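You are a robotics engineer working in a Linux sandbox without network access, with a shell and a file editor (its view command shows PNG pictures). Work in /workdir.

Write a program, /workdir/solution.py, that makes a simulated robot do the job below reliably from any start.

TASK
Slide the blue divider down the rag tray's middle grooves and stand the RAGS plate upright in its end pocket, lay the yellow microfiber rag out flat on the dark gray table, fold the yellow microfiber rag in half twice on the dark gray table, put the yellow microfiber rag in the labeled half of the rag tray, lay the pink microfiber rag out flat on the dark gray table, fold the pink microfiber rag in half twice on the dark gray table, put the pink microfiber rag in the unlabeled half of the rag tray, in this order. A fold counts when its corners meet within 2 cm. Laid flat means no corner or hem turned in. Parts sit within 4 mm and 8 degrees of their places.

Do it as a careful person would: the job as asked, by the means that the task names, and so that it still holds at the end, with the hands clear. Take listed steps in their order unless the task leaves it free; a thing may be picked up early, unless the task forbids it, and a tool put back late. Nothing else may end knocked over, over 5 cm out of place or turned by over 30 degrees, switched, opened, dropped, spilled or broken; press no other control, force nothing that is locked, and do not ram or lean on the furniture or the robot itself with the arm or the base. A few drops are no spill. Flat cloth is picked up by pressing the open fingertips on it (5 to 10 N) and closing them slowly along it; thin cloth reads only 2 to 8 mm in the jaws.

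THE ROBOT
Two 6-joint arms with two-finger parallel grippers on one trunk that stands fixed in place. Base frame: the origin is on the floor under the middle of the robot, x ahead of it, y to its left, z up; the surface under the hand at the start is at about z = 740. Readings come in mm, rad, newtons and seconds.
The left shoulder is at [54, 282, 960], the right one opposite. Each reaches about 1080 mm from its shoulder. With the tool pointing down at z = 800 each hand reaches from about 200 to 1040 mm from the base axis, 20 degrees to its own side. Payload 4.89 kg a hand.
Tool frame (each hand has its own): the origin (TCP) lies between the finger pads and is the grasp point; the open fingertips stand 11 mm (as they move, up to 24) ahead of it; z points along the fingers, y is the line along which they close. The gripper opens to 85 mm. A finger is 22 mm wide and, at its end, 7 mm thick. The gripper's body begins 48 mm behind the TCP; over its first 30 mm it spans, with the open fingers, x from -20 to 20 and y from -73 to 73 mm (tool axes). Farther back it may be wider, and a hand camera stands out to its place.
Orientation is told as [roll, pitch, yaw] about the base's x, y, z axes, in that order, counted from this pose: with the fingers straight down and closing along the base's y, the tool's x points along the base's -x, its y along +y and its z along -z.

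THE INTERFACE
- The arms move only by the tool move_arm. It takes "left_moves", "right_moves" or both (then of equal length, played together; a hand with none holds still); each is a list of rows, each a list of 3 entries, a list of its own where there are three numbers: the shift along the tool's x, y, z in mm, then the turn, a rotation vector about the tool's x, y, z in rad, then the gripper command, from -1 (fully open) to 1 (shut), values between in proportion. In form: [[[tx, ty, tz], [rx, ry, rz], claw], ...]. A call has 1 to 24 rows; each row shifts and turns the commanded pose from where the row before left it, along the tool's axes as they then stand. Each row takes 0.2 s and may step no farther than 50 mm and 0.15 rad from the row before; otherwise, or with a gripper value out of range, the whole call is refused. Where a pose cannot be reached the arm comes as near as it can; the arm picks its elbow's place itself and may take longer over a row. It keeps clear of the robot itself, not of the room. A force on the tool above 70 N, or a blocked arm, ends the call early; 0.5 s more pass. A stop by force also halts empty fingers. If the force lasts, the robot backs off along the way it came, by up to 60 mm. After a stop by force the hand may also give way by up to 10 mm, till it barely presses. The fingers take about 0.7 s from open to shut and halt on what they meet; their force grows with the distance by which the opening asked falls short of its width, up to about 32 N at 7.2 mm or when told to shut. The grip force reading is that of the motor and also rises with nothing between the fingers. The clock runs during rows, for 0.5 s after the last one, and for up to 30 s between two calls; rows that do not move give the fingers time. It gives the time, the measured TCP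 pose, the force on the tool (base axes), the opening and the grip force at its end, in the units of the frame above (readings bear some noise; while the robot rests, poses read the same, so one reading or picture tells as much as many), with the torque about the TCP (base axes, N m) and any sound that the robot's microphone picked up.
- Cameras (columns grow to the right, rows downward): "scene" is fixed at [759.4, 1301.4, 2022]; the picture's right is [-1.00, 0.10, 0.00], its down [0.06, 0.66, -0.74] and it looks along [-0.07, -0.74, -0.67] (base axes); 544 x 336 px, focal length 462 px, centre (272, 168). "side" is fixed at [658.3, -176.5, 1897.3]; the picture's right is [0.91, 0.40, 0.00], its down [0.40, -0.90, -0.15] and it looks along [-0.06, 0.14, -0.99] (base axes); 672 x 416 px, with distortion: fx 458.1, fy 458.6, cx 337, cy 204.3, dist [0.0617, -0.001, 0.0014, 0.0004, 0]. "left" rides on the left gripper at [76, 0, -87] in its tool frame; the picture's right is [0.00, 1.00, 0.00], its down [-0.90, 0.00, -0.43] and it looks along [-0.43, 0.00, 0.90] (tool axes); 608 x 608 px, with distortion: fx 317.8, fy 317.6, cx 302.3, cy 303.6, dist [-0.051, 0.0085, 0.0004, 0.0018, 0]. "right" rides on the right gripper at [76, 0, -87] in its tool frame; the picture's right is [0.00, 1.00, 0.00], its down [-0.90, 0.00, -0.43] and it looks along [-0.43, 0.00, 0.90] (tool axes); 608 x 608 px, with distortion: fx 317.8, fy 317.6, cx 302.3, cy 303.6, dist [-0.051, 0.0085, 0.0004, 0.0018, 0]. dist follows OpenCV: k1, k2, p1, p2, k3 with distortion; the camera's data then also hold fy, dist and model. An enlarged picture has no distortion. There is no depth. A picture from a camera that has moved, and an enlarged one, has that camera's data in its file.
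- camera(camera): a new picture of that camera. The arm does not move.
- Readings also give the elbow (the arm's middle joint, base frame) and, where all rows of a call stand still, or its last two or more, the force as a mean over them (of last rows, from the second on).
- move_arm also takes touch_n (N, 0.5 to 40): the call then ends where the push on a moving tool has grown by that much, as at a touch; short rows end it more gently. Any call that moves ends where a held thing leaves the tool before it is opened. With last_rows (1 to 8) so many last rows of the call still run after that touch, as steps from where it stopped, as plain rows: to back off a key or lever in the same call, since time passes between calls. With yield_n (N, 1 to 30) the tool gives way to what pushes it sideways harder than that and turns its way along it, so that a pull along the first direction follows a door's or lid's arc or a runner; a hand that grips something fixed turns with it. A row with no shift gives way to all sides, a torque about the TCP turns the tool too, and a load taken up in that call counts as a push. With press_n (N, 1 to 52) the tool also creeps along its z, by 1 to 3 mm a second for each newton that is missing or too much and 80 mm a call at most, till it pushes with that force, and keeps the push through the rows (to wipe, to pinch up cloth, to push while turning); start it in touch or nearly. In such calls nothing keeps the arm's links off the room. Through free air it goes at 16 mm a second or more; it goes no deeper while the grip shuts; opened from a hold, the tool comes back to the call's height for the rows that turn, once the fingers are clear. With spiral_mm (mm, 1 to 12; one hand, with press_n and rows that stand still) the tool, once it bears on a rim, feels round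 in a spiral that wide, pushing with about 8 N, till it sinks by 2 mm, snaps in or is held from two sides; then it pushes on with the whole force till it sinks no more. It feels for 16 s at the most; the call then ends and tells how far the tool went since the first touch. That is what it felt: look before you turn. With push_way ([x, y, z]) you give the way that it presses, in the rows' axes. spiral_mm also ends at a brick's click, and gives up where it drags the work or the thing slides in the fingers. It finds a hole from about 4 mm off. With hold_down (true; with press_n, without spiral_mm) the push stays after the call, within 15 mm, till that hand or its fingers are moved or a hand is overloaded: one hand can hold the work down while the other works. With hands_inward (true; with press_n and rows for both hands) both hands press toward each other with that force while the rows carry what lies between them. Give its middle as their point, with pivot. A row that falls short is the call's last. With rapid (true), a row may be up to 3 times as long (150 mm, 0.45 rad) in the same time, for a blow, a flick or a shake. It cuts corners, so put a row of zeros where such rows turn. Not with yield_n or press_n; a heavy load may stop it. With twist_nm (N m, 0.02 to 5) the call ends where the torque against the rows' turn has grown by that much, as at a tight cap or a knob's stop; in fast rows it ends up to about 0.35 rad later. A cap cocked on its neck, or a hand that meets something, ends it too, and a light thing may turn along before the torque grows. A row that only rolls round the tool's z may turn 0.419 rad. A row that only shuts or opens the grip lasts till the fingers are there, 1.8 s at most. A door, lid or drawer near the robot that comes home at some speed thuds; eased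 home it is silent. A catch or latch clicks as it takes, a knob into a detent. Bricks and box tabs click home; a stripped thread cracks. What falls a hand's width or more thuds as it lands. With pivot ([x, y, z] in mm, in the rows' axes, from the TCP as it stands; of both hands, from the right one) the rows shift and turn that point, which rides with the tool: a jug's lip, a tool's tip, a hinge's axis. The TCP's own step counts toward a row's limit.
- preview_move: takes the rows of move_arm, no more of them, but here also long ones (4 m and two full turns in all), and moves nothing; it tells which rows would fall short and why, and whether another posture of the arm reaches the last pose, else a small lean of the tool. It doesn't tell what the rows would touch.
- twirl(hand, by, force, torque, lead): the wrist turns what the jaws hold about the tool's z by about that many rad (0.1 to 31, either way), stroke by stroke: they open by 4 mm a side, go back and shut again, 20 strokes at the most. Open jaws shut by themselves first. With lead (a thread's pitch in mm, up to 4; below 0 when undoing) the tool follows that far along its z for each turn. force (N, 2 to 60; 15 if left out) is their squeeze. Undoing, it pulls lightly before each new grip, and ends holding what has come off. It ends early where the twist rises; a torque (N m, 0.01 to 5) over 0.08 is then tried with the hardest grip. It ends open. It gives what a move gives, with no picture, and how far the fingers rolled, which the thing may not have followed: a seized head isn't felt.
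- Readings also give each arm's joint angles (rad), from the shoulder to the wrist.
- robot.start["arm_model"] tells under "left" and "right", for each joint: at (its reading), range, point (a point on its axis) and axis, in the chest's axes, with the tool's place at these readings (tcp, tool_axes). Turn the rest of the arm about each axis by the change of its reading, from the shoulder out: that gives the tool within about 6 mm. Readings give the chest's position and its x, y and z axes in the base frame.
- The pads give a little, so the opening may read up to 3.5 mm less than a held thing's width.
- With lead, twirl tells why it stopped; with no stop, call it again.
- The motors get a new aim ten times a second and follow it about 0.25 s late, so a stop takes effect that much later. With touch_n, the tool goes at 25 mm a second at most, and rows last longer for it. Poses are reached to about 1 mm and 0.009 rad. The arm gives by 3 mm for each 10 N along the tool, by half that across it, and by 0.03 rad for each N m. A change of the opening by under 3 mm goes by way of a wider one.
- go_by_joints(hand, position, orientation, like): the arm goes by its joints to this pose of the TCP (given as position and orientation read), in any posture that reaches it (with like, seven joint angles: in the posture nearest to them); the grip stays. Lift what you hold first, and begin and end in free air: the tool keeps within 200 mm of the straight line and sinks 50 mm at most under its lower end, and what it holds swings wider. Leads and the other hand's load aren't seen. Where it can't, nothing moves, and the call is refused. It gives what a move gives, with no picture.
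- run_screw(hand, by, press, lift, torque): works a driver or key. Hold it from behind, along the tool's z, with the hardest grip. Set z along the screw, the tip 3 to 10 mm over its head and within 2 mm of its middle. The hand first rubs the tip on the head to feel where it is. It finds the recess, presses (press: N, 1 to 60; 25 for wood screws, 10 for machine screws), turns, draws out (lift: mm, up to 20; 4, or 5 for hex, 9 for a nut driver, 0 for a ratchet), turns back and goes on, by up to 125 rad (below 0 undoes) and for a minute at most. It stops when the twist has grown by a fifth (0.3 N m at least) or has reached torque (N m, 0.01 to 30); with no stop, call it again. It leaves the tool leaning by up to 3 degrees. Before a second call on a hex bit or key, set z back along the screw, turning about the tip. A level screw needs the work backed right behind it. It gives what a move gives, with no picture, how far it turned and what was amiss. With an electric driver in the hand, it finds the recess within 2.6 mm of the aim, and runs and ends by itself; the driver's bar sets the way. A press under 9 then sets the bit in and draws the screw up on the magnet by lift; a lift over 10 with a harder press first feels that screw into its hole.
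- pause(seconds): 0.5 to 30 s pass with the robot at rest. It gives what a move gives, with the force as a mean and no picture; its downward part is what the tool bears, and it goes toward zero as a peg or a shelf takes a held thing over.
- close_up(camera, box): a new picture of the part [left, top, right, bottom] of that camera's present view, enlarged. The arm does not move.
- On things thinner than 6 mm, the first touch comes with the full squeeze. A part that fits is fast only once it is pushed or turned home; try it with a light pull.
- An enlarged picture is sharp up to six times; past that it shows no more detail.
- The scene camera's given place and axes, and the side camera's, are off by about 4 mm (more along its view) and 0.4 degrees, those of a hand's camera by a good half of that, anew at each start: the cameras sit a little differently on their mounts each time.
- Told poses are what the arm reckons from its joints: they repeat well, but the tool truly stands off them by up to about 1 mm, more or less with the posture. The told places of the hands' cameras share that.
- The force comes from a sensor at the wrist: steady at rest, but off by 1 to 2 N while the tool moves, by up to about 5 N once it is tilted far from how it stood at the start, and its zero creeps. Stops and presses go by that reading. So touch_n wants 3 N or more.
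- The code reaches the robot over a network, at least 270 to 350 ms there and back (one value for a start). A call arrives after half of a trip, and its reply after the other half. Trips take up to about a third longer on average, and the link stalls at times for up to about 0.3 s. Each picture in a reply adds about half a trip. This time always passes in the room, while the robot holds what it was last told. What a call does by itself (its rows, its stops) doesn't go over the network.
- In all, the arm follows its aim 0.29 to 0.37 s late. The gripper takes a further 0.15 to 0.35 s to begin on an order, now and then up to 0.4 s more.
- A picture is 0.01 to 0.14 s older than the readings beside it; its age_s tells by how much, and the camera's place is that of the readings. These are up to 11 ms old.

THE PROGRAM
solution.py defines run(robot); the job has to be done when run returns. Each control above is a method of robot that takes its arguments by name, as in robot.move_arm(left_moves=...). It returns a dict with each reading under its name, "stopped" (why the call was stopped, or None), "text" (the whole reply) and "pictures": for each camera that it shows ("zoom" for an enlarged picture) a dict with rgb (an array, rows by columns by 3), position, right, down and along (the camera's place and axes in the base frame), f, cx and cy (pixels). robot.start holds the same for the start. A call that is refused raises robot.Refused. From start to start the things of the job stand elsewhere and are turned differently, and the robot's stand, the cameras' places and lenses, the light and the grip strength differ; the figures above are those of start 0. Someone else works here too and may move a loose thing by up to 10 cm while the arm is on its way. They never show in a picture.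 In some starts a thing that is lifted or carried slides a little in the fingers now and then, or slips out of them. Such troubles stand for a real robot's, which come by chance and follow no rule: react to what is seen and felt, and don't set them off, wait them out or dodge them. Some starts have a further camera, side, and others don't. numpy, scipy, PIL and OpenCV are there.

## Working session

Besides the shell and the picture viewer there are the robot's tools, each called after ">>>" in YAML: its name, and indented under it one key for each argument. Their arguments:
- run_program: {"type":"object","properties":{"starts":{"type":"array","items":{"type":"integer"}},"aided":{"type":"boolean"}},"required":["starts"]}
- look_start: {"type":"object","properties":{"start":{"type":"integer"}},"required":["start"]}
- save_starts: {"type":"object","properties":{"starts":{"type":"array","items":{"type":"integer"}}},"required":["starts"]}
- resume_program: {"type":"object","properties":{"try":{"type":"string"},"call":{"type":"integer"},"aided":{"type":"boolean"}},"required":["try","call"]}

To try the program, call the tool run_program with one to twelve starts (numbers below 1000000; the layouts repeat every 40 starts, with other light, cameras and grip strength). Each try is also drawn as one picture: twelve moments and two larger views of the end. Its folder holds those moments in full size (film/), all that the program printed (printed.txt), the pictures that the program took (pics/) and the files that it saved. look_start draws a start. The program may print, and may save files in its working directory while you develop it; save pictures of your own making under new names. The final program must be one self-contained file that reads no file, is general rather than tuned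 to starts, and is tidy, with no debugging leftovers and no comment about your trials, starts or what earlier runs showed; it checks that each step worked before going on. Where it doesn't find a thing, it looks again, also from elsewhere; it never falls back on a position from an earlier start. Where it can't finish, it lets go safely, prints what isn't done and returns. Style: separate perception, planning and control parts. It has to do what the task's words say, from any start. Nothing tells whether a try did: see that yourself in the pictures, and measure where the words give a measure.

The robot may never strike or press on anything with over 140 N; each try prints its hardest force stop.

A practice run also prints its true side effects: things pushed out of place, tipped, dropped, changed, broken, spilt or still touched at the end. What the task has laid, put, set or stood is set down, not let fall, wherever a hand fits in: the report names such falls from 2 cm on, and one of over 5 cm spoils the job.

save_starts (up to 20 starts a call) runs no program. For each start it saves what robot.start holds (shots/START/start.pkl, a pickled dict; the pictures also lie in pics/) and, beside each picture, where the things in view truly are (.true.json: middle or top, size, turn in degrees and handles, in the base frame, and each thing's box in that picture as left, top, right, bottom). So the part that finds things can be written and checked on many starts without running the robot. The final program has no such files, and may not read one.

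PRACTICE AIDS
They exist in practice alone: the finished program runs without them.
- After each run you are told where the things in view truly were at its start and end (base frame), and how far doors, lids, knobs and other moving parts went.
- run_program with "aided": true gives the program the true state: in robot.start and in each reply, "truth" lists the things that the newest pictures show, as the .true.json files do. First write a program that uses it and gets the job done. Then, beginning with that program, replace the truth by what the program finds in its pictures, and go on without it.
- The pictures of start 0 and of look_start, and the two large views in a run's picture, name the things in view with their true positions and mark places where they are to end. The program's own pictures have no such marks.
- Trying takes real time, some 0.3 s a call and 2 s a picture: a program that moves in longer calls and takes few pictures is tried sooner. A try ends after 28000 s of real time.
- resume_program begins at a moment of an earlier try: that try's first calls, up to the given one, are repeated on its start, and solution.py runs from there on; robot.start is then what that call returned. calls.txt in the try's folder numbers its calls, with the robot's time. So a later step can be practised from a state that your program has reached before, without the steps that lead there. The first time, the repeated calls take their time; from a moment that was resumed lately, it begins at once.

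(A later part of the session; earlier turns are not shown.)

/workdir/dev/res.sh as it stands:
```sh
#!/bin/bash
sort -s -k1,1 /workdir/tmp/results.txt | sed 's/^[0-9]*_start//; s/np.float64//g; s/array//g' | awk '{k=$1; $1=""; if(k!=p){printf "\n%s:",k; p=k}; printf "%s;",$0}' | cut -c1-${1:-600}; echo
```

>>> run_program:
  starts: [174,250,252,202,176,241,248,256,243,255]
  aided: true

```text
start 174: the program ran to its end; ended at 193 s after 76 calls; force stops 0; side effects: none; picture: runs/052_start174/film.png
truly, at the start (base frame, mm): rag tray middle [717.0, -494.0, 765.0], turned -33.0 degrees; tray divider middle [776.0, -115.0, 775.0], turned -54.0 degrees; label plate middle [740.0, -141.0, 775.0], turned -54.0 degrees; yellow microfiber rag middle [507.0, 207.0, 759.0], its own corners [[536.0, 289.0, 741.0], [469.0, 206.0, 743.0], [441.0, 75.0, 741.0], [581.0, 249.0, 741.0]], 30% lying open; dark gray table top [700.0, -105.0, 740.0], turned -90.0 degrees; labeled half of the rag tray top [667.0, -570.0, 743.0], turned -33.0 degrees; pink microfiber rag middle [716.0, 258.0, 762.0], its own corners [[711.0, 367.0, 741.0], [707.0, 264.0, 741.0], [817.0, 214.0, 741.0], [653.0, 222.0, 741.0]], 24% lying open; unlabeled half of the rag tray top [772.0, -410.0, 743.0], turned -33.0 degrees; divider holder middle [758.0, -128.0, 754.0], turned -54.0 degrees
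truly, at the end (base frame, mm): rag tray middle [717.0, -494.0, 765.0], turned -33.0 degrees; tray divider middle [720.0, -490.0, 773.0], turned -33.0 degrees; label plate middle [741.0, -139.0, 775.0], turned -56.0 degrees; yellow microfiber rag middle [507.0, 207.0, 759.0], its own corners [[536.0, 289.0, 741.0], [469.0, 206.0, 743.0], [441.0, 75.0, 741.0], [581.0, 249.0, 741.0]], 30% lying open; dark gray table top [700.0, -105.0, 740.0], turned -90.0 degrees; labeled half of the rag tray top [667.0, -570.0, 743.0], turned -33.0 degrees; pink microfiber rag middle [716.0, 258.0, 762.0], its own corners [[711.0, 367.0, 741.0], [707.0, 264.0, 741.0], [817.0, 214.0, 741.0], [653.0, 222.0, 741.0]], 24% lying open; unlabeled half of the rag tray top [772.0, -410.0, 743.0], turned -33.0 degrees

start 250: the program ran to its end; ended at 182 s after 76 calls; force stops 0; side effects: none; picture: runs/052_start250/film.png
truly, at the start (base frame, mm): rag tray middle [723.0, -376.0, 765.0], turned 5.0 degrees; tray divider middle [957.0, -251.0, 775.0], turned -114.0 degrees; label plate middle [917.0, -233.0, 775.0], turned -114.0 degrees; yellow microfiber rag middle [704.0, 215.0, 760.0], its own corners [[717.0, 301.0, 741.0], [674.0, 205.0, 741.0], [678.0, 98.0, 754.0], [763.0, 289.0, 741.0]], 29% lying open; dark gray table top [850.0, -105.0, 740.0], turned -90.0 degrees; labeled half of the rag tray top [731.0, -467.0, 743.0], turned 5.0 degrees; pink microfiber rag middle [927.0, 273.0, 761.0], its own corners [[877.0, 375.0, 741.0], [915.0, 268.0, 741.0], [1039.0, 235.0, 741.0], [862.0, 240.0, 741.0]], 25% lying open; unlabeled half of the rag tray top [714.0, -276.0, 743.0], turned 5.0 degrees; divider holder middle [937.0, -242.0, 754.0],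 turned -114.0 degrees
truly, at the end (base frame, mm): rag tray middle [723.0, -377.0, 765.0], turned 5.0 degrees; tray divider middle [721.0, -372.0, 773.0], turned -175.0 degrees; label plate middle [900.0, -234.0, 775.0], turned -114.0 degrees; yellow microfiber rag middle [704.0, 215.0, 760.0], its own corners [[717.0, 301.0, 741.0], [674.0, 205.0, 741.0], [678.0, 98.0, 754.0], [763.0, 289.0, 741.0]], 29% lying open; dark gray table top [850.0, -105.0, 740.0], turned -90.0 degrees; labeled half of the rag tray top [731.0, -468.0, 743.0], turned 5.0 degrees; pink microfiber rag middle [927.0, 273.0, 761.0], its own corners [[877.0, 375.0, 741.0], [915.0, 268.0, 741.0], [1039.0, 235.0, 741.0], [862.0, 240.0, 741.0]], 25% lying open; unlabeled half of the rag tray top [714.0, -277.0, 743.0], turned 5.0 degrees

start 252: the program ran to its end; ended at 181 s after 84 calls; force stops 0; side effects: none; picture: runs/052_start252/film.png
truly, at the start (base frame, mm): rag tray middle [688.0, -290.0, 765.0], turned -54.0 degrees; tray divider middle [855.0, 38.0, 775.0], turned -82.0 degrees; label plate middle [811.0, 32.0, 775.0], turned -82.0 degrees; yellow microfiber rag middle [515.0, 381.0, 762.0], its own corners [[512.0, 457.0, 741.0], [490.0, 357.0, 755.0], [522.0, 236.0, 741.0], [558.0, 439.0, 743.0]], 28% lying open; dark gray table top [700.0, 45.0, 740.0], turned -90.0 degrees; labeled half of the rag tray top [614.0, -344.0, 743.0], turned -54.0 degrees; pink microfiber rag middle [710.0, 380.0, 760.0], its own corners [[725.0, 474.0, 741.0], [704.0, 380.0, 741.0], [792.0, 286.0, 765.0], [623.0, 348.0, 742.0]], 25% lying open; unlabeled half of the rag tray top [769.0, -231.0, 743.0], turned -54.0 degrees; divider holder middle [833.0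, 35.0, 754.0], turned -82.0 degrees
truly, at the end (base frame, mm): rag tray middle [688.0, -290.0, 765.0], turned -54.0 degrees; tray divider middle [692.0, -287.0, 773.0], turned 126.0 degrees; label plate middle [788.0, 20.0, 775.0], turned -82.0 degrees; yellow microfiber rag middle [515.0, 381.0, 762.0], its own corners [[512.0, 457.0, 741.0], [490.0, 357.0, 755.0], [522.0, 236.0, 741.0], [558.0, 439.0, 743.0]], 28% lying open; dark gray table top [700.0, 45.0, 740.0], turned -90.0 degrees; labeled half of the rag tray top [614.0, -344.0, 743.0], turned -54.0 degrees; pink microfiber rag middle [710.0, 380.0, 760.0], its own corners [[725.0, 474.0, 741.0], [704.0, 380.0, 741.0], [792.0, 286.0, 765.0], [623.0, 348.0, 742.0]], 25% lying open; unlabeled half of the rag tray top [770.0, -231.0, 743.0], turned -54.0 degrees

start 202: the program ran to its end; ended at 214 s after 85 calls; force stops 0; side effects: none; picture: runs/052_start202/film.png
truly, at the start (base frame, mm): rag tray middle [715.0, -385.0, 765.0], turned -33.0 degrees; tray divider middle [869.0, -21.0, 775.0], turned -83.0 degrees; label plate middle [825.0, -26.0, 775.0], turned -83.0 degrees; yellow microfiber rag middle [539.0, 328.0, 760.0], its own corners [[536.0, 416.0, 741.0], [493.0, 324.0, 741.0], [516.0, 176.0, 741.0], [589.0, 387.0, 742.0]], 30% lying open; dark gray table top [700.0, -5.0, 740.0], turned -90.0 degrees; labeled half of the rag tray top [666.0, -462.0, 743.0], turned -33.0 degrees; pink microfiber rag middle [834.0, 343.0, 762.0], its own corners [[784.0, 451.0, 741.0], [821.0, 343.0, 741.0], [956.0, 311.0, 745.0], [775.0, 318.0, 741.0]], 24% lying open; unlabeled half of the rag tray top [769.0, -300.0, 743.0], turned -33.0 degrees; divider holder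 middle [847.0, -23.0, 754.0], turned -83.0 degrees
truly, at the end (base frame, mm): rag tray middle [715.0, -385.0, 765.0], turned -33.0 degrees; tray divider middle [717.0, -381.0, 773.0], turned 147.0 degrees; label plate middle [826.0, -26.0, 775.0], turned -83.0 degrees; yellow microfiber rag middle [539.0, 328.0, 760.0], its own corners [[536.0, 416.0, 741.0], [493.0, 324.0, 741.0], [516.0, 176.0, 741.0], [589.0, 387.0, 742.0]], 30% lying open; dark gray table top [700.0, -5.0, 740.0], turned -90.0 degrees; labeled half of the rag tray top [665.0, -462.0, 743.0], turned -33.0 degrees; pink microfiber rag middle [834.0, 343.0, 762.0], its own corners [[784.0, 451.0, 741.0], [821.0, 343.0, 741.0], [956.0, 311.0, 745.0], [775.0, 318.0, 741.0]], 24% lying open; unlabeled half of the rag tray top [769.0, -300.0, 743.0], turned -33.0 degrees

start 176: the program ran to its end; ended at 208 s after 85 calls; force stops 0; side effects: none; picture: runs/052_start176/film.png
truly, at the start (base frame, mm): rag tray middle [664.0, -302.0, 765.0], turned 10.0 degrees; tray divider middle [913.0, -197.0, 775.0], turned -99.0 degrees; label plate middle [869.0, -189.0, 775.0], turned -99.0 degrees; yellow microfiber rag middle [602.0, 165.0, 760.0], its own corners [[614.0, 254.0, 741.0], [561.0, 177.0, 741.0], [573.0, 13.0, 742.0], [664.0, 228.0, 741.0]], 30% lying open; dark gray table top [750.0, -105.0, 740.0], turned -90.0 degrees; labeled half of the rag tray top [680.0, -392.0, 743.0], turned 10.0 degrees; pink microfiber rag middle [823.0, 213.0, 763.0], its own corners [[862.0, 302.0, 741.0], [836.0, 224.0, 741.0], [915.0, 134.0, 741.0], [760.0, 213.0, 741.0]], 23% lying open; unlabeled half of the rag tray top [646.0, -203.0, 743.0], turned 10.0 degrees
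truly, at the end (base frame, mm): rag tray middle [664.0, -302.0, 765.0], turned 10.0 degrees; tray divider middle [663.0, -297.0, 773.0], turned -170.0 degrees; label plate middle [870.0, -190.0, 775.0], turned -99.0 degrees; yellow microfiber rag middle [602.0, 165.0, 760.0], its own corners [[614.0, 254.0, 741.0], [561.0, 177.0, 741.0], [573.0, 13.0, 742.0], [664.0, 228.0, 741.0]], 30% lying open; dark gray table top [750.0, -105.0, 740.0], turned -90.0 degrees; labeled half of the rag tray top [680.0, -392.0, 743.0], turned 10.0 degrees; pink microfiber rag middle [823.0, 213.0, 763.0], its own corners [[862.0, 302.0, 741.0], [836.0, 224.0, 741.0], [915.0, 134.0, 741.0], [760.0, 213.0, 741.0]], 23% lying open; unlabeled half of the rag tray top [646.0, -203.0, 743.0], turned 10.0 degrees

start 241: the program ran to its end; ended at 234 s after 104 calls; force stops 0; side effects: none; picture: runs/052_start241/film.png
truly, at the start (base frame, mm): rag tray middle [753.0, -412.0, 765.0], turned -83.0 degrees; tray divider middle [877.0, -129.0, 775.0], turned -71.0 degrees; label plate middle [836.0, -143.0, 775.0], turned -71.0 degrees; yellow microfiber rag middle [533.0, 157.0, 759.0], its own corners [[533.0, 233.0, 741.0], [498.0, 135.0, 743.0], [546.0, 9.0, 741.0], [589.0, 225.0, 743.0]], 30% lying open; dark gray table top [700.0, -105.0, 740.0], turned -90.0 degrees; labeled half of the rag tray top [662.0, -423.0, 743.0], turned -83.0 degrees; pink microfiber rag middle [757.0, 266.0, 761.0], its own corners [[822.0, 342.0, 741.0], [768.0, 272.0, 741.0], [840.0, 173.0, 741.0], [665.0, 192.0, 745.0]], 26% lying open; unlabeled half of the rag tray top [853.0, -400.0, 743.0], turned -83.0 degrees; divider holder middle [857.0, -136.0, 754.0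], turned -71.0 degrees
truly, at the end (base frame, mm): rag tray middle [754.0, -411.0, 765.0], turned -83.0 degrees; tray divider middle [758.0, -412.0, 773.0], turned -83.0 degrees; label plate middle [564.0, -435.0, 781.0], turned 97.0 degrees; yellow microfiber rag middle [533.0, 157.0, 759.0], its own corners [[533.0, 233.0, 741.0], [498.0, 135.0, 743.0], [546.0, 9.0, 741.0], [589.0, 225.0, 743.0]], 30% lying open; dark gray table top [700.0, -105.0, 740.0], turned -90.0 degrees; labeled half of the rag tray top [663.0, -422.0, 743.0], turned -83.0 degrees; pink microfiber rag middle [757.0, 266.0, 761.0], its own corners [[822.0, 342.0, 741.0], [768.0, 272.0, 741.0], [840.0, 173.0, 741.0], [665.0, 192.0, 745.0]], 26% lying open; unlabeled half of the rag tray top [853.0, -399.0, 743.0], turned -83.0 degrees

start 248: the program ran to its end; ended at 181 s after 74 calls; force stops 0; side effects: none; picture: runs/052_start248/film.png
truly, at the start (base frame, mm): rag tray middle [769.0, -401.0, 765.0], turned -98.0 degrees; tray divider middle [829.0, -33.0, 775.0], turned -110.0 degrees; label plate middle [787.0, -18.0, 775.0], turned -110.0 degrees; yellow microfiber rag middle [686.0, 245.0, 761.0], its own corners [[711.0, 330.0, 741.0], [652.0, 240.0, 747.0], [613.0, 119.0, 741.0], [762.0, 282.0, 742.0]], 30% lying open; dark gray table top [800.0, -55.0, 740.0], turned -90.0 degrees; labeled half of the rag tray top [679.0, -389.0, 743.0], turned -98.0 degrees; pink microfiber rag middle [926.0, 251.0, 761.0], its own corners [[928.0, 360.0, 741.0], [925.0, 275.0, 741.0], [1038.0, 178.0, 741.0], [832.0, 189.0, 743.0]], 28% lying open; unlabeled half of the rag tray top [869.0, -415.0, 743.0], turned -98.0 degrees; divider holder middle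 [808.0, -25.0, 754.0], turned -110.0 degrees
truly, at the end (base frame, mm): rag tray middle [769.0, -402.0, 765.0], turned -98.0 degrees; tray divider middle [773.0, -402.0, 773.0], turned 82.0 degrees; label plate middle [787.0, -18.0, 775.0], turned -110.0 degrees; yellow microfiber rag middle [686.0, 245.0, 761.0], its own corners [[711.0, 330.0, 741.0], [652.0, 240.0, 747.0], [613.0, 119.0, 741.0], [762.0, 282.0, 742.0]], 30% lying open; dark gray table top [800.0, -55.0, 740.0], turned -90.0 degrees; labeled half of the rag tray top [679.0, -389.0, 743.0], turned -98.0 degrees; pink microfiber rag middle [926.0, 251.0, 761.0], its own corners [[928.0, 360.0, 741.0], [925.0, 275.0, 741.0], [1038.0, 178.0, 741.0], [832.0, 189.0, 743.0]], 28% lying open; unlabeled half of the rag tray top [869.0, -415.0, 743.0], turned -98.0 degrees

start 256: the program ran to its end; ended at 210 s after 85 calls; force stops 0; side effects: none; picture: runs/052_start256/film.png
truly, at the start (base frame, mm): rag tray middle [664.0, -302.0, 765.0], turned 10.0 degrees; tray divider middle [913.0, -197.0, 775.0], turned -99.0 degrees; label plate middle [869.0, -189.0, 775.0], turned -99.0 degrees; yellow microfiber rag middle [602.0, 165.0, 760.0], its own corners [[614.0, 254.0, 741.0], [561.0, 177.0, 741.0], [573.0, 13.0, 742.0], [664.0, 228.0, 741.0]], 30% lying open; dark gray table top [750.0, -105.0, 740.0], turned -90.0 degrees; labeled half of the rag tray top [680.0, -392.0, 743.0], turned 10.0 degrees; pink microfiber rag middle [823.0, 213.0, 763.0], its own corners [[862.0, 302.0, 741.0], [836.0, 224.0, 741.0], [915.0, 134.0, 741.0], [760.0, 213.0, 741.0]], 23% lying open; unlabeled half of the rag tray top [646.0, -203.0, 743.0], turned 10.0 degrees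; divider holder middle [891.0, -193.0, 754.0], turned -99.0 degrees
truly, at the end (base frame, mm): rag tray middle [664.0, -302.0, 765.0], turned 10.0 degrees; tray divider middle [664.0, -297.0, 773.0], turned -170.0 degrees; label plate middle [871.0, -190.0, 775.0], turned -99.0 degrees; yellow microfiber rag middle [602.0, 165.0, 760.0], its own corners [[614.0, 254.0, 741.0], [561.0, 177.0, 741.0], [573.0, 13.0, 742.0], [664.0, 228.0, 741.0]], 30% lying open; dark gray table top [750.0, -105.0, 740.0], turned -90.0 degrees; labeled half of the rag tray top [680.0, -392.0, 743.0], turned 10.0 degrees; pink microfiber rag middle [823.0, 213.0, 763.0], its own corners [[862.0, 302.0, 741.0], [836.0, 224.0, 741.0], [915.0, 134.0, 741.0], [760.0, 213.0, 741.0]], 23% lying open; unlabeled half of the rag tray top [646.0, -203.0, 743.0], turned 10.0 degrees

start 243: the program ran to its end; ended at 452 s after 180 calls; force stops 0; side effects: none; picture: runs/052_start243/film.png
truly, at the start (base frame, mm): rag tray middle [766.0, -413.0, 765.0], turned 83.0 degrees; tray divider middle [908.0, -7.0, 775.0], turned -86.0 degrees; label plate middle [864.0, -10.0, 775.0], turned -86.0 degrees; yellow microfiber rag middle [617.0, 240.0, 758.0], its own corners [[654.0, 318.0, 741.0], [562.0, 261.0, 741.0], [574.0, 95.0, 741.0], [688.0, 288.0, 741.0]], 31% lying open; dark gray table top [800.0, -55.0, 740.0], turned -90.0 degrees; labeled half of the rag tray top [856.0, -424.0, 743.0], turned 83.0 degrees; pink microfiber rag middle [847.0, 234.0, 764.0], its own corners [[825.0, 339.0, 741.0], [861.0, 236.0, 741.0], [950.0, 196.0, 741.0], [761.0, 220.0, 741.0]], 23% lying open; unlabeled half of the rag tray top [666.0, -400.0, 743.0], turned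 83.0 degrees
truly, at the end (base frame, mm): rag tray middle [765.0, -413.0, 765.0], turned 83.0 degrees; tray divider middle [761.0, -413.0, 773.0], turned -97.0 degrees; label plate middle [955.0, -438.0, 781.0], turned 83.0 degrees; yellow microfiber rag middle [617.0, 240.0, 758.0], its own corners [[654.0, 318.0, 741.0], [562.0, 261.0, 741.0], [574.0, 95.0, 741.0], [688.0, 288.0, 741.0]], 31% lying open; dark gray table top [800.0, -55.0, 740.0], turned -90.0 degrees; labeled half of the rag tray top [856.0, -425.0, 743.0], turned 83.0 degrees; pink microfiber rag middle [847.0, 234.0, 764.0], its own corners [[825.0, 339.0, 741.0], [861.0, 236.0, 741.0], [950.0, 196.0, 741.0], [761.0, 220.0, 741.0]], 23% lying open; unlabeled half of the rag tray top [665.0, -401.0, 743.0], turned 83.0 degrees

start 255: the program ran to its end; ended at 567 s after 246 calls; force stops 0; side effects: none; picture: runs/052_start255/film.png
truly, at the start (base frame, mm): rag tray middle [685.0, -339.0, 765.0], turned 180.0 degrees; tray divider middle [885.0, -17.0, 775.0], turned -74.0 degrees; label plate middle [842.0, -29.0, 775.0], turned -74.0 degrees; yellow microfiber rag middle [572.0, 375.0, 762.0], its own corners [[586.0, 456.0, 741.0], [540.0, 364.0, 751.0], [532.0, 226.0, 741.0], [636.0, 435.0, 741.0]], 29% lying open; dark gray table top [750.0, -5.0, 740.0], turned -90.0 degrees; labeled half of the rag tray top [685.0, -248.0, 743.0], turned 180.0 degrees; pink microfiber rag middle [753.0, 342.0, 762.0], its own corners [[741.0, 448.0, 741.0], [745.0, 347.0, 741.0], [874.0, 303.0, 744.0], [683.0, 307.0, 741.0]], 24% lying open; unlabeled half of the rag tray top [684.0, -440.0, 743.0], turned 180.0 degrees
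truly, at the end (base frame, mm): rag tray middle [685.0, -340.0, 765.0], turned 180.0 degrees; tray divider middle [685.0, -345.0, 773.0], turned 0.0 degrees; label plate middle [832.0, -29.0, 797.0], turned -79.0 degrees; yellow microfiber rag middle [572.0, 375.0, 762.0], its own corners [[586.0, 456.0, 741.0], [540.0, 364.0, 751.0], [532.0, 226.0, 741.0], [636.0, 435.0, 741.0]], 29% lying open; dark gray table top [750.0, -5.0, 740.0], turned -90.0 degrees; labeled half of the rag tray top [685.0, -248.0, 743.0], turned 180.0 degrees; pink microfiber rag middle [753.0, 342.0, 762.0], its own corners [[741.0, 448.0, 741.0], [745.0, 347.0, 741.0], [874.0, 303.0, 744.0], [683.0, 307.0, 741.0]], 24% lying open; unlabeled half of the rag tray top [684.0, -440.0, 743.0], turned 180.0 degrees
```

```bash
cd /workdir; bash dev/res.sh 1300 | sed 's/free [^;]*;//g; s/RETRY install/R/g'
```

```text
174: R test drop 0.05; divider seen None; R stopped in row 19 (right hand): the force on the tool changed by as much as was asked; the commanded pose now lies on the row's line, as far along as the tool got; divider seen None; anew -5.5 [-4.7 1.3 24.3]; anew -0.1 [ 0.7 0.4 23.8]; divider short -0.3; divider seen (([-0.3, -0.2]), (0.1)); FITTED divider 189; end 192.6;
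176: R test drop 0.35; divider seen None; pinch 0.3 [-0. -0. 10.] 58.1 9.6; anew -1.1 [-1.4 -0.2 24.8]; divider short 0.1; divider seen (([-0. , -0.4]), (-0.0)); FITTED divider 204; end 207.7;
202: R test drop 0.35; divider seen None; pinch 2.6 [-0. 0. 10.] 58.0 11.5; anew -1.3 [-0.6 0.4 24.7]; divider short -0.1; divider seen (([0.6, 0.7]), (-0.1)); FITTED divider 210; end 213.6;
241: divider short 0.6; divider seen (([-0.9, -0.1]), (0.0)); FITTED divider 65; R test drop 0.05; plate seen (([ 1.7, 11.8]), (0.5)); pinch 4.0 [-0. 0. 10.] 58.0 12.4; anew -1.4 [-0.2 0.4 29. ]; righted [0.7 0.1 0.8]; plate short 3.4; plate seen (([ 0.2, -0.1]), (0.2)); FITTED plate 231; end 234.0;
243: divider short 1.7; divider seen (([0.1, 0.9]), (0.2)); FITTED divider 85; R test drop 0.35; plate seen None; pinch 7.2 [2. 2. 9.] 58.1 5.3; R stopped in row 9 (right hand): the held thing left the tool; the commanded pose is now the measured one; R the plate has slipped out of the fingers; plate seen None; pinch 1.8 [-0. 0. 10.] 58.1 5.0; R stopped in row 8 (right hand): the held thing left the tool; the commanded pose is now the measured one; R the plate has slipped out of the fingers; plate seen None; pinch 2.4 [ 0. 0. 10.] 58.1 7.1; anew -1.3 [-0.3 0.5 29.4]; R stopped in row 12 (right hand): the held thing left the tool; the commanded pose is now the measured one; plate seen None; anew -1.3 [ 0.1 -0. 29. ]; righted [ 0.1 -0.2 -0.4]; plate short 4.6; plate seen (([0.7, 0.8]), (-0.2)); FITTED plate 447; end 451.8;
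248: R test drop 1.03; divider seen None; pinch 8.5 [-3. -0. 10.] 58.0 5.3; anew -1.4 [-0.9 0. 23.4]; divider short -0.4; divider seen (([0.1, 0.1]), (-0.1)); FITTED divider 177; end 180.9;
250: R test drop 0.2; divider seen None; anew -9.1 [-8.1 1.3 24.8]; anew -0.6 [ 0. 1. 24.2]; divider short -0.1; divider seen (([1. , 0.3]), (-0.1)); FITTED divider 178; end 181.8;
252: R test drop 0.95; divider seen None; pinch 9.1 [ 2. -1. 10.] 57.7 5.5; anew -3.0 [-2.5 -0.4 24.1]; divider short 0.0; divider seen (([-0.4, 0.7]), (0.3)); FITTED divider 178; end 181.1;
255: divider short 1.5; divider seen (([-0.2, -0.5]), (0.1)); FITTED divider 80; R test drop 0.05; plate seen None; R the plate is not in its holder; plate seen None; R the plate is not in its holder; plate seen None; R the plate is not in its holder; plate seen (([0.9, 6.3]), (0.5)); R the plate is not in its holder; plate seen None; R the plate is not in its holder; plate seen None; R the plate is not in its holder; TROUBLE the plate is not in its holder; end 566.4;
256: R test drop 0.35; divider seen None; pinch 0.4 [-0. -0. 10.] 58.0 5.4; anew 1.1 [ 1.8 0.6 24.4]; divider short -0.2; divider seen (([-0.8, 0.3]), (-0.1)); FITTED divider 207; end 210.3;
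```

```bash
cd /workdir && ls && wc -l src/*.py && cat build.py && cat dev/res.sh
```

```text
build.py
dev
mont.py
pics
runs
shots
solution.py
src
start0
summ.py
tmp
v
   179 src/a_base.py
    86 src/b1_pictures.py
   175 src/b2_rags.py
   186 src/b3_blocks.py
   154 src/b4_slabs.py
   151 src/c_kin.py
   142 src/d0_part_plan.py
   127 src/d1_cloth_plan.py
   133 src/d2_fold_plan.py
   114 src/d3_fallen_plan.py
   107 src/e1_arms.py
   163 src/e2_scene.py
   263 src/f0_part_ctl.py
   347 src/f1_cloth_ctl.py
    35 src/g_job.py
  2362 total
import sys,glob,re
final='final' in sys.argv; tail=[a for a in sys.argv[1:] if a.endswith('.py')]
files=sorted(glob.glob('/workdir/src/[a-f]*.py'))+(tail or sorted(glob.glob('/workdir/src/g*.py')))
s=''.join(open(f).read() for f in files)
if final: s=''.join(l for l in s.splitlines(True) if not l.rstrip().endswith('#dev'))
else:
    log=open('/workdir/dev/devlog.py').read()
    log=log[:log.index('def snap(')]+log[log.index('def corners('):log.index('def cached(')]+log[log.index('def spread('):]
    s=s.replace('\nTABLE_Z = ',"import types; dev=types.ModuleType('dev'); exec("+repr(log)+",dev.__dict__)\nTABLE_Z = ",1)
open('/workdir/solution.py','w').write(s); compile(s,'solution.py','exec'); print(len(s.splitlines()),'lines')
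#!/bin/bash
sort -s -k1,1 /workdir/tmp/results.txt | sed 's/^[0-9]*_start//; s/np.float64//g; s/array//g' | awk '{k=$1; $1=""; if(k!=p){printf "\n%s:",k; p=k}; printf "%s;",$0}' | cut -c1-${1:-600}; echo
```

```bash
cd /workdir && cat src/a_base.py src/b1_pictures.py src/b2_rags.py
```

```text
"""Fits the rag tray's divider and plate, then flattens, folds and stows two rags.

Parts of this file: geometry, perception, planning, control, the job.
Lengths are in mm, angles in rad and forces in N, all in the robot's base frame.
"""
import copy
import itertools
import re
from typing import Callable, NamedTuple

import cv2
import numpy as np
from scipy import ndimage, optimize
from scipy.spatial.transform import Rotation

TABLE_Z = 740.0
HANDS = ("left", "right")
SIDE = {"left": 1, "right": -1}


class Trouble(Exception):
    """A step did not go as planned."""


# ---------------------------------------------------------------- geometry

UP = np.array([0.0, 0.0, 1.0])
AHEAD = np.array([1.0, 0.0])
LEFT = np.array([0.0, 1.0])
UPRIGHT = np.zeros(2)
TOOL_DOWN = np.diag([-1.0, 1.0, -1.0])


def norm(v):
    return np.linalg.norm(v, axis=-1)


def unit(v):
    v = np.asarray(v, float)
    return v / np.maximum(norm(v), 1e-9)[..., None]


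def across(v):
    """The level vector v, turned by a quarter turn to the left."""
    return np.stack([-v[..., 1], v[..., 0]], -1)


def heading(v):
    return np.arctan2(v[..., 1], v[..., 0])


def direction(angle):
    return np.stack([np.cos(angle), np.sin(angle)], -1)


def wrap(angle):
    return (angle + np.pi) % (2 * np.pi) - np.pi


def at_height(xy, z):
    xy = np.asarray(xy, float)[..., :2]
    return np.concatenate([xy, np.broadcast_to(z, xy.shape[:-1])[..., None]], -1)


def turn(rotation_vector):
    return cv2.Rodrigues(np.asarray(rotation_vector, float))[0]


def rectangle(middle, angle, length, width):
    along = direction(angle)
    signs = np.array([[1, 1], [-1, 1], [-1, -1], [1, -1]]) / 2
    return middle[:2] + signs @ np.array([along * length, across(along) * width])


def turned(v, angle):
    return v * np.cos(angle) + across(v) * np.sin(angle)


def box_middle(points):
    return (points.min(0) + points.max(0)) / 2


def hull(points):
    return cv2.convexHull(np.asarray(points, np.float32))[:, 0].astype(float)


def gap_between(first, second):
    """The widest straight gap between two convex polygons; below zero where they overlap."""
    normals = unit(across(np.vstack([np.roll(p, 1, 0) - p for p in (first, second)])))
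    a, b = first @ normals.T, second @ normals.T
    return np.maximum(b.min(0) - a.max(0), a.min(0) - b.max(0)).max()


class Block(NamedTuple):
    """A box that stands on the table, with its length along `angle`."""
    middle: np.ndarray
    angle: float
    size: np.ndarray

    @property
    def outline(self):
        return rectangle(self.middle, self.angle, *self.size[:2])

    def reversed(self):
        return self._replace(angle=wrap(self.angle + np.pi))

    def facing(self, angle):
        """The same box, with the end that points nearer to this angle as its front end."""
        return self if np.cos(self.angle - angle) > 0 else self.reversed()

    def shifted(self, by):
        return self._replace(middle=self.middle + by)

    def world(self, points):
        """Points given along, across and above the box's middle on the table, in the base frame."""
        points = np.asarray(points, float)
        return at_height(self.middle + turned(points[..., :2], self.angle), TABLE_Z + points[..., 2])

    def distance(self, points):
        local = at_height(abs(turned(points[..., :2] - self.middle, -self.angle)), points[..., 2] - TABLE_Z)
        return norm(np.maximum(local - self.size * [0.5, 0.5, 1], 0))


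def tip_reach(opening):
    """How far the fingertips stand ahead of the TCP at this opening."""
    return np.sqrt(57.3 ** 2 - (opening / 2 - 5.5) ** 2) - 32.8


class Pose(NamedTuple):
    """A hand's pose: turned by yaw, then with its wrist leant toward `lean` by that vector's length."""
    point: np.ndarray
    yaw: float = 0.0
    lean: np.ndarray = UPRIGHT
    opening: float = 85.0
    rows: int = 1

    @property
    def axes(self):
        return turn(at_height(across(self.lean), 0)) @ turn(UP * self.yaw) @ TOOL_DOWN

    @property
    def tips(self):
        return self.point + self.axes[:, 2] * tip_reach(self.opening)

    def but(self, **changes):
        return self._replace(**{"rows": 1, **changes})

    def raised(self, by):
        return self.but(point=self.point + UP * by)

    def above(self, z):
        return self.raised(max(0.0, z - self.point[2]))

    def toward(self, other, share):
        return Pose(*(a + (b - a) * share for a, b in zip(self[:4], other[:4])))


def yaw_and_lean(axes):
    lean = -unit(axes[:2, 2]) * np.arctan2(norm(axes[:2, 2]), -axes[2, 2])
    return heading((turn(at_height(across(lean), 0)).T @ axes @ TOOL_DOWN)[:, 0]), lean


def tipped(yaw, lean, more):
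    """Yaw and lean of a hand that is leant once more."""
    new_yaw, new_lean = yaw_and_lean(turn(at_height(across(more), 0)) @ Pose(None, yaw, lean).axes)
    return yaw + wrap(new_yaw - yaw), new_lean


def tips_at(xy, height, yaw, lean=UPRIGHT, opening=0.0, rows=1):
    """The pose with the fingertips' middle over xy and their lowest edge at this height over the table."""
    axes = Pose(None, yaw, lean).axes
    sag = 11 * abs(axes[2, 0]) + (opening / 2 + 7) * abs(axes[2, 1])
    point = at_height(xy, TABLE_Z + height + sag) - axes[:, 2] * tip_reach(opening)
    return Pose(point, yaw, lean, opening, rows)


def closing_along(way):
    """The yaw at which the fingers close along this way; half a turn more does so too."""
    return heading(way) - np.pi / 2


# ---------------------------------------------------------------- perception: pictures

class Picture:
    """A picture with its camera's model."""

    def __init__(self, data):
        self.rgb = np.ascontiguousarray(data["rgb"])
        self.eye = np.array(data["position"], float)
        self.axes = unit([data["right"], data["down"], data["along"]])
        self.focal = np.array([data["f"], data.get("fy", data["f"])], float)
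        self.centre = np.array([data["cx"], data["cy"]], float)
        self.dist = np.array(data.get("dist", np.zeros(5)), float)
        self.size = np.array(self.rgb.shape[1::-1])

    def corrected(self, fix):
        """The picture with its camera shifted (mm) and turned (rad) along its own axes."""
        other = copy.copy(self)
        other.eye, other.axes = self.eye + fix[:3] @ self.axes, turn(fix[3:]) @ self.axes
        return other

    def _distorted(self, flat):
        k1, k2, p1, p2, k3 = self.dist
        x, y = flat[..., 0], flat[..., 1]
        r = np.minimum(x * x + y * y, 3)
        gain = 1 + r * (k1 + r * (k2 + r * k3))
        return np.stack([x * gain + 2 * p1 * x * y + p2 * (r + 2 * x * x),
                         y * gain + p1 * (r + 2 * y * y) + 2 * p2 * x * y], -1)

    def pixels(self, points):
        seen = (np.asarray(points, float) - self.eye) @ self.axes.T
        return self.centre + self.focal * self._distorted(seen[..., :2] / np.maximum(seen[..., 2:], 1e-3))

    def rays(self, pixels):
        flat = wanted = (np.asarray(pixels, float) - self.centre) / self.focal
        for _ in range(6):
            flat = flat + wanted - self._distorted(flat)
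        return at_height(flat, 1.0) @ self.axes

    def on_level(self, pixels, z):
        rays = self.rays(pixels)
        return self.eye[:2] + rays[..., :2] * ((z - self.eye[2]) / rays[..., 2:])

    def shows(self, points):
        pixels = self.pixels(points)
        return ((pixels > 3) & (pixels < self.size - 4)).all(-1)

    def colours(self, points, image=None):
        pixels = self.pixels(points).astype(np.float32)
        return cv2.remap(self.rgb if image is None else image, pixels[..., 0], pixels[..., 1], cv2.INTER_LINEAR)

    def box_round(self, points):
        pixels = self.pixels(points)
        half = min(np.ptp(pixels, axis=0).max(), self.size.min()) / 2
        middle = np.clip(box_middle(pixels), half, self.size - half)
        return [*(middle - half), *(middle + half)]


class TopView:
    """A picture redrawn as a map of one level, with +x up and +y to the left."""

    def __init__(self, picture, middle, half, z=TABLE_Z + 2, grain=1.0):
        self.middle, self.grain = np.array(middle[:2], float), grain
        self.half = np.ceil(np.broadcast_to(half, 2) / grain)
        rows, columns = np.mgrid[:2 * self.half[0], :2 * self.half[1]]
        self.points = self.world(np.stack([columns, rows], -1))
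        self.rgb = picture.colours(at_height(self.points, z))
        self.shown = picture.shows(at_height(self.points, z))

    def world(self, pixels):
        return self.middle - (np.asarray(pixels, float)[..., ::-1] - self.half) * self.grain
    def pixel(self, points): return (self.half - (np.asarray(points, float)[..., :2] - self.middle) / self.grain)[..., ::-1]  #dev


def colour_mask(rgb, colour):
    r, g, b = np.moveaxis(cv2.GaussianBlur(rgb, (0, 0), 0.7).astype(np.float32) + 4, -1, 0)
    if colour == "yellow":
        return (b < 0.56 * g) & (g > 0.78 * r) & (g < 1.2 * r) & (g > 30)
    return (g < 0.78 * r) & (b > 1.02 * g) & (r > 40)


def largest_outline(mask):
    closed = cv2.morphologyEx(mask.astype(np.uint8), cv2.MORPH_CLOSE, np.ones((3, 3)))
    contours, _ = cv2.findContours(closed, cv2.RETR_EXTERNAL, cv2.CHAIN_APPROX_NONE)
    return max(contours, key=cv2.contourArea)[:, 0] if contours else None


# ---------------------------------------------------------------- perception: rags

RAG_SIDE = 294.0


class Corner(NamedTuple):
    """A point of a rag's outline; trust tells how much it looks like one of the rag's own corners."""
    index: int
    point: np.ndarray
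    trust: float


class Side(NamedTuple):
    """The outline from one corner to another, with the cloth on its left."""
    first: Corner
    second: Corner
    points: np.ndarray
    hem: float

    @property
    def chord(self):
        return self.second.point - self.first.point

    @property
    def outward(self):
        return -across(unit(self.chord))

    @property
    def inward(self):
        """At each end, the way into the cloth along the rag's diagonal."""
        return (turned(unit(self.points[30] - self.points[6]), np.pi / 4),
                turned(unit(self.points[-30] - self.points[-6]), -np.pi / 4))

    @property
    def bulge(self):
        return abs((self.points - self.first.point) @ across(unit(self.chord))).max()

    @property
    def belly(self):
        """How far the side bulges outward."""
        return ((self.points - self.first.point) @ self.outward).max()

    @property
    def trust(self):
        return self.first.trust + self.second.trust + 1.5 * self.hem - abs(len(self.points) - RAG_SIDE + 15) / 110


def evenly_spaced(outline):
    """A closed outline, smoothed, turning left, with a point for each mm."""
    outline = ndimage.gaussian_filter1d(outline, 2, axis=0, mode="wrap")
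    if cv2.contourArea(outline.astype(np.float32), True) < 0:
        outline = outline[::-1]
    run = np.cumsum(norm(outline - np.roll(outline, 1, 0)))
    return np.stack([np.interp(np.arange(run[-1]), run, outline[:, i], period=run[-1]) for i in (0, 1)], -1)


def fit_line(points):
    """The line (a, b, c) with a x + b y + c = 0 through most of the points."""
    dx, dy, x, y = cv2.fitLine(np.asarray(points, np.float32), cv2.DIST_L1, 0, 0.01, 0.01).ravel()
    return np.array([-dy, dx, dy * x - dx * y], float)


def side_lengths(corners):
    return norm(np.roll(corners, -1, 0) - corners)


def rag_outline(picture, colour, middle, half, grain):
    top = TopView(picture, middle, half, grain=grain)
    pixels = largest_outline(colour_mask(top.rgb, colour))
    if pixels is None or cv2.contourArea(pixels) * grain ** 2 < 4000:
        return None
    return evenly_spaced(top.world(pixels))


class RagView:
    """A rag as a hand's camera sees it from above."""

    def __init__(self, picture, colour, middle, half=300):
        self.picture, self.colour = picture, colour
        self.outline = rag_outline(picture, colour, middle, half, 0.5)
        if self.outline is None:
            raise Trouble(f"the {colour} rag is not in view")
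        self.area = cv2.contourArea(self.outline.astype(np.float32))
        moments = cv2.moments(self.outline.astype(np.float32))
        self.centroid = np.array([moments["m10"], moments["m01"]]) / moments["m00"]
        self.hem = self._hem()

    def _hem(self):
        """For each point of the outline, how clearly the hem, which is of a richer colour, runs along it (0 to 1)."""
        inward = across(unit(np.roll(self.outline, -3, 0) - np.roll(self.outline, 3, 0)))

        def paleness(depths):
            colours = self.picture.colours(at_height(self.outline + inward * depths[:, None, None], TABLE_Z + 2))
            colours = ndimage.gaussian_filter1d(colours.mean(0) + 1.0, 3, axis=0, mode="wrap")
            return np.log(colours.min(1) / colours.max(1))

        return np.clip((paleness(np.arange(6.5, 13, 0.5)) - paleness(np.arange(2, 4, 0.5)) - 0.01) / 0.05, 0, 1)

    def stretch(self, first, last):
        return np.arange(first, last) % len(self.outline)

    def corners(self):
        before, after = self.outline - np.roll(self.outline, 13, 0), np.roll(self.outline, -13, 0) - self.outline
        bend = wrap(heading(after) - heading(before))
        found = []
        for i in np.flatnonzero((bend == ndimage.maximum_filter1d(bend, 25, mode="wrap")) & (bend > 0.6)):
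            arms = self.stretch(i - 27, i - 4)[::-1], self.stretch(i + 5, i + 28)
            ways = [unit(self.outline[arm[-4]] - self.outline[arm[0]]) for arm in arms]
            angle = np.arccos(ways[0] @ ways[1])
            sharp = np.clip((bend[i] / (np.pi - angle) - 0.7) / 0.2, 0, 1)
            square = np.exp(-((angle - np.pi / 2) / 0.45) ** 2)
            hems = [self.hem[arm].mean() for arm in arms]
            trust = square * (0.5 + 0.5 * sharp) * (0.2 + 0.3 * max(hems) + 0.5 * min(hems))
            found.append(Corner(i, self.outline[i], trust))
        return found

    def sides(self):
        """Stretches of the outline from corner to corner, those most like a side of the rag first."""
        found = []
        for a, b in itertools.permutations(self.corners(), 2):
            between = self.stretch(a.index, a.index + (b.index - a.index) % len(self.outline))
            if 140 < len(between) < 380 and norm(a.point - b.point) > 110:
                found.append(Side(a, b, self.outline[between], self.hem[between].mean()))
        return sorted(found, key=lambda side: -side.trust)

    def frame(self, way=-AHEAD):
        """Where the outline's four sides meet: near right, far right, far left, near left, as seen from this way."""
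        corners = cv2.boxPoints(cv2.minAreaRect(self.outline.astype(np.float32))).astype(float)
        for _ in range(2):
            lines = []
            for a, b in zip(np.roll(corners, 1, 0), corners):
                along = unit(b - a)
                share = (self.outline - a) @ along / norm(b - a)
                near = (abs(share - 0.5) < 0.35) & (abs((self.outline - a) @ across(along)) < 40)
                lines.append(fit_line(self.outline[near] if near.sum() > 20 else [a, b]))
            meets = np.cross(lines, np.roll(lines, -1, 0))
            if abs(meets[:, 2]).min() > 0.5:
                corners = meets[:, :2] / meets[:, 2:]
        corners = corners[np.argsort(heading(corners - corners.mean(0)))]
        return np.roll(corners, -np.argmax(corners @ turned(way, np.pi / 4)), 0)

    def missing(self, corners):
        """How far the outline stays from each of these corners."""
        return norm(self.outline - corners[:, None]).min(1)

    def is_square(self):
        """Whether the rag shows its whole square with its hem, but perhaps for the corners."""
        return (side_lengths(self.frame()).min() > 0.95 * RAG_SIDE and self.area > 0.92 * RAG_SIDE ** 2
                and self.hem.mean() > 0.8)

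    def is_flat(self):
        frame = self.frame()  #dev
        dev.note('flat?', side_lengths(frame), self.missing(frame), round(self.area / RAG_SIDE ** 2, 3), round(self.hem.mean(), 2))  #dev
        return self.is_square() and self.area > 0.97 * RAG_SIDE ** 2 and self.missing(self.frame()).max() < 8

    def is_folded(self, layers, slack=10.0):
        """Whether the outline is that of so many layers on each other, with no more than this missing at a corner."""
        frame = self.frame()
        excess = np.sort(side_lengths(frame)) - RAG_SIDE / np.array([2, 2, layers / 2, layers / 2])
        dev.note('folded?', side_lengths(frame), self.missing(frame), round(self.area * layers / RAG_SIDE ** 2, 3))  #dev
        return abs(excess).max() < 18 and self.missing(frame).max() < slack and self.area * layers > 0.92 * RAG_SIDE ** 2


def corner_rise(picture, colour, corner, along, outward):
    """How far a side's end seems to jut out, in a slanting view from within the rag: about as far as it stands up."""
    outline = rag_outline(picture, colour, corner + along * 40, 75, 0.5)
    if outline is None:
        return 0.0
    run, out = (outline - corner) @ along, (outline - corner) @ outward
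    straight, end = (out > -25) & (abs(run - 65) < 28), (out > -25) & (run < 37)
    if min(straight.sum(), end.sum()) < 20:
        return 0.0
    return (out - np.polyval(np.polyfit(run[straight], out[straight], 1), run))[end].max()
```

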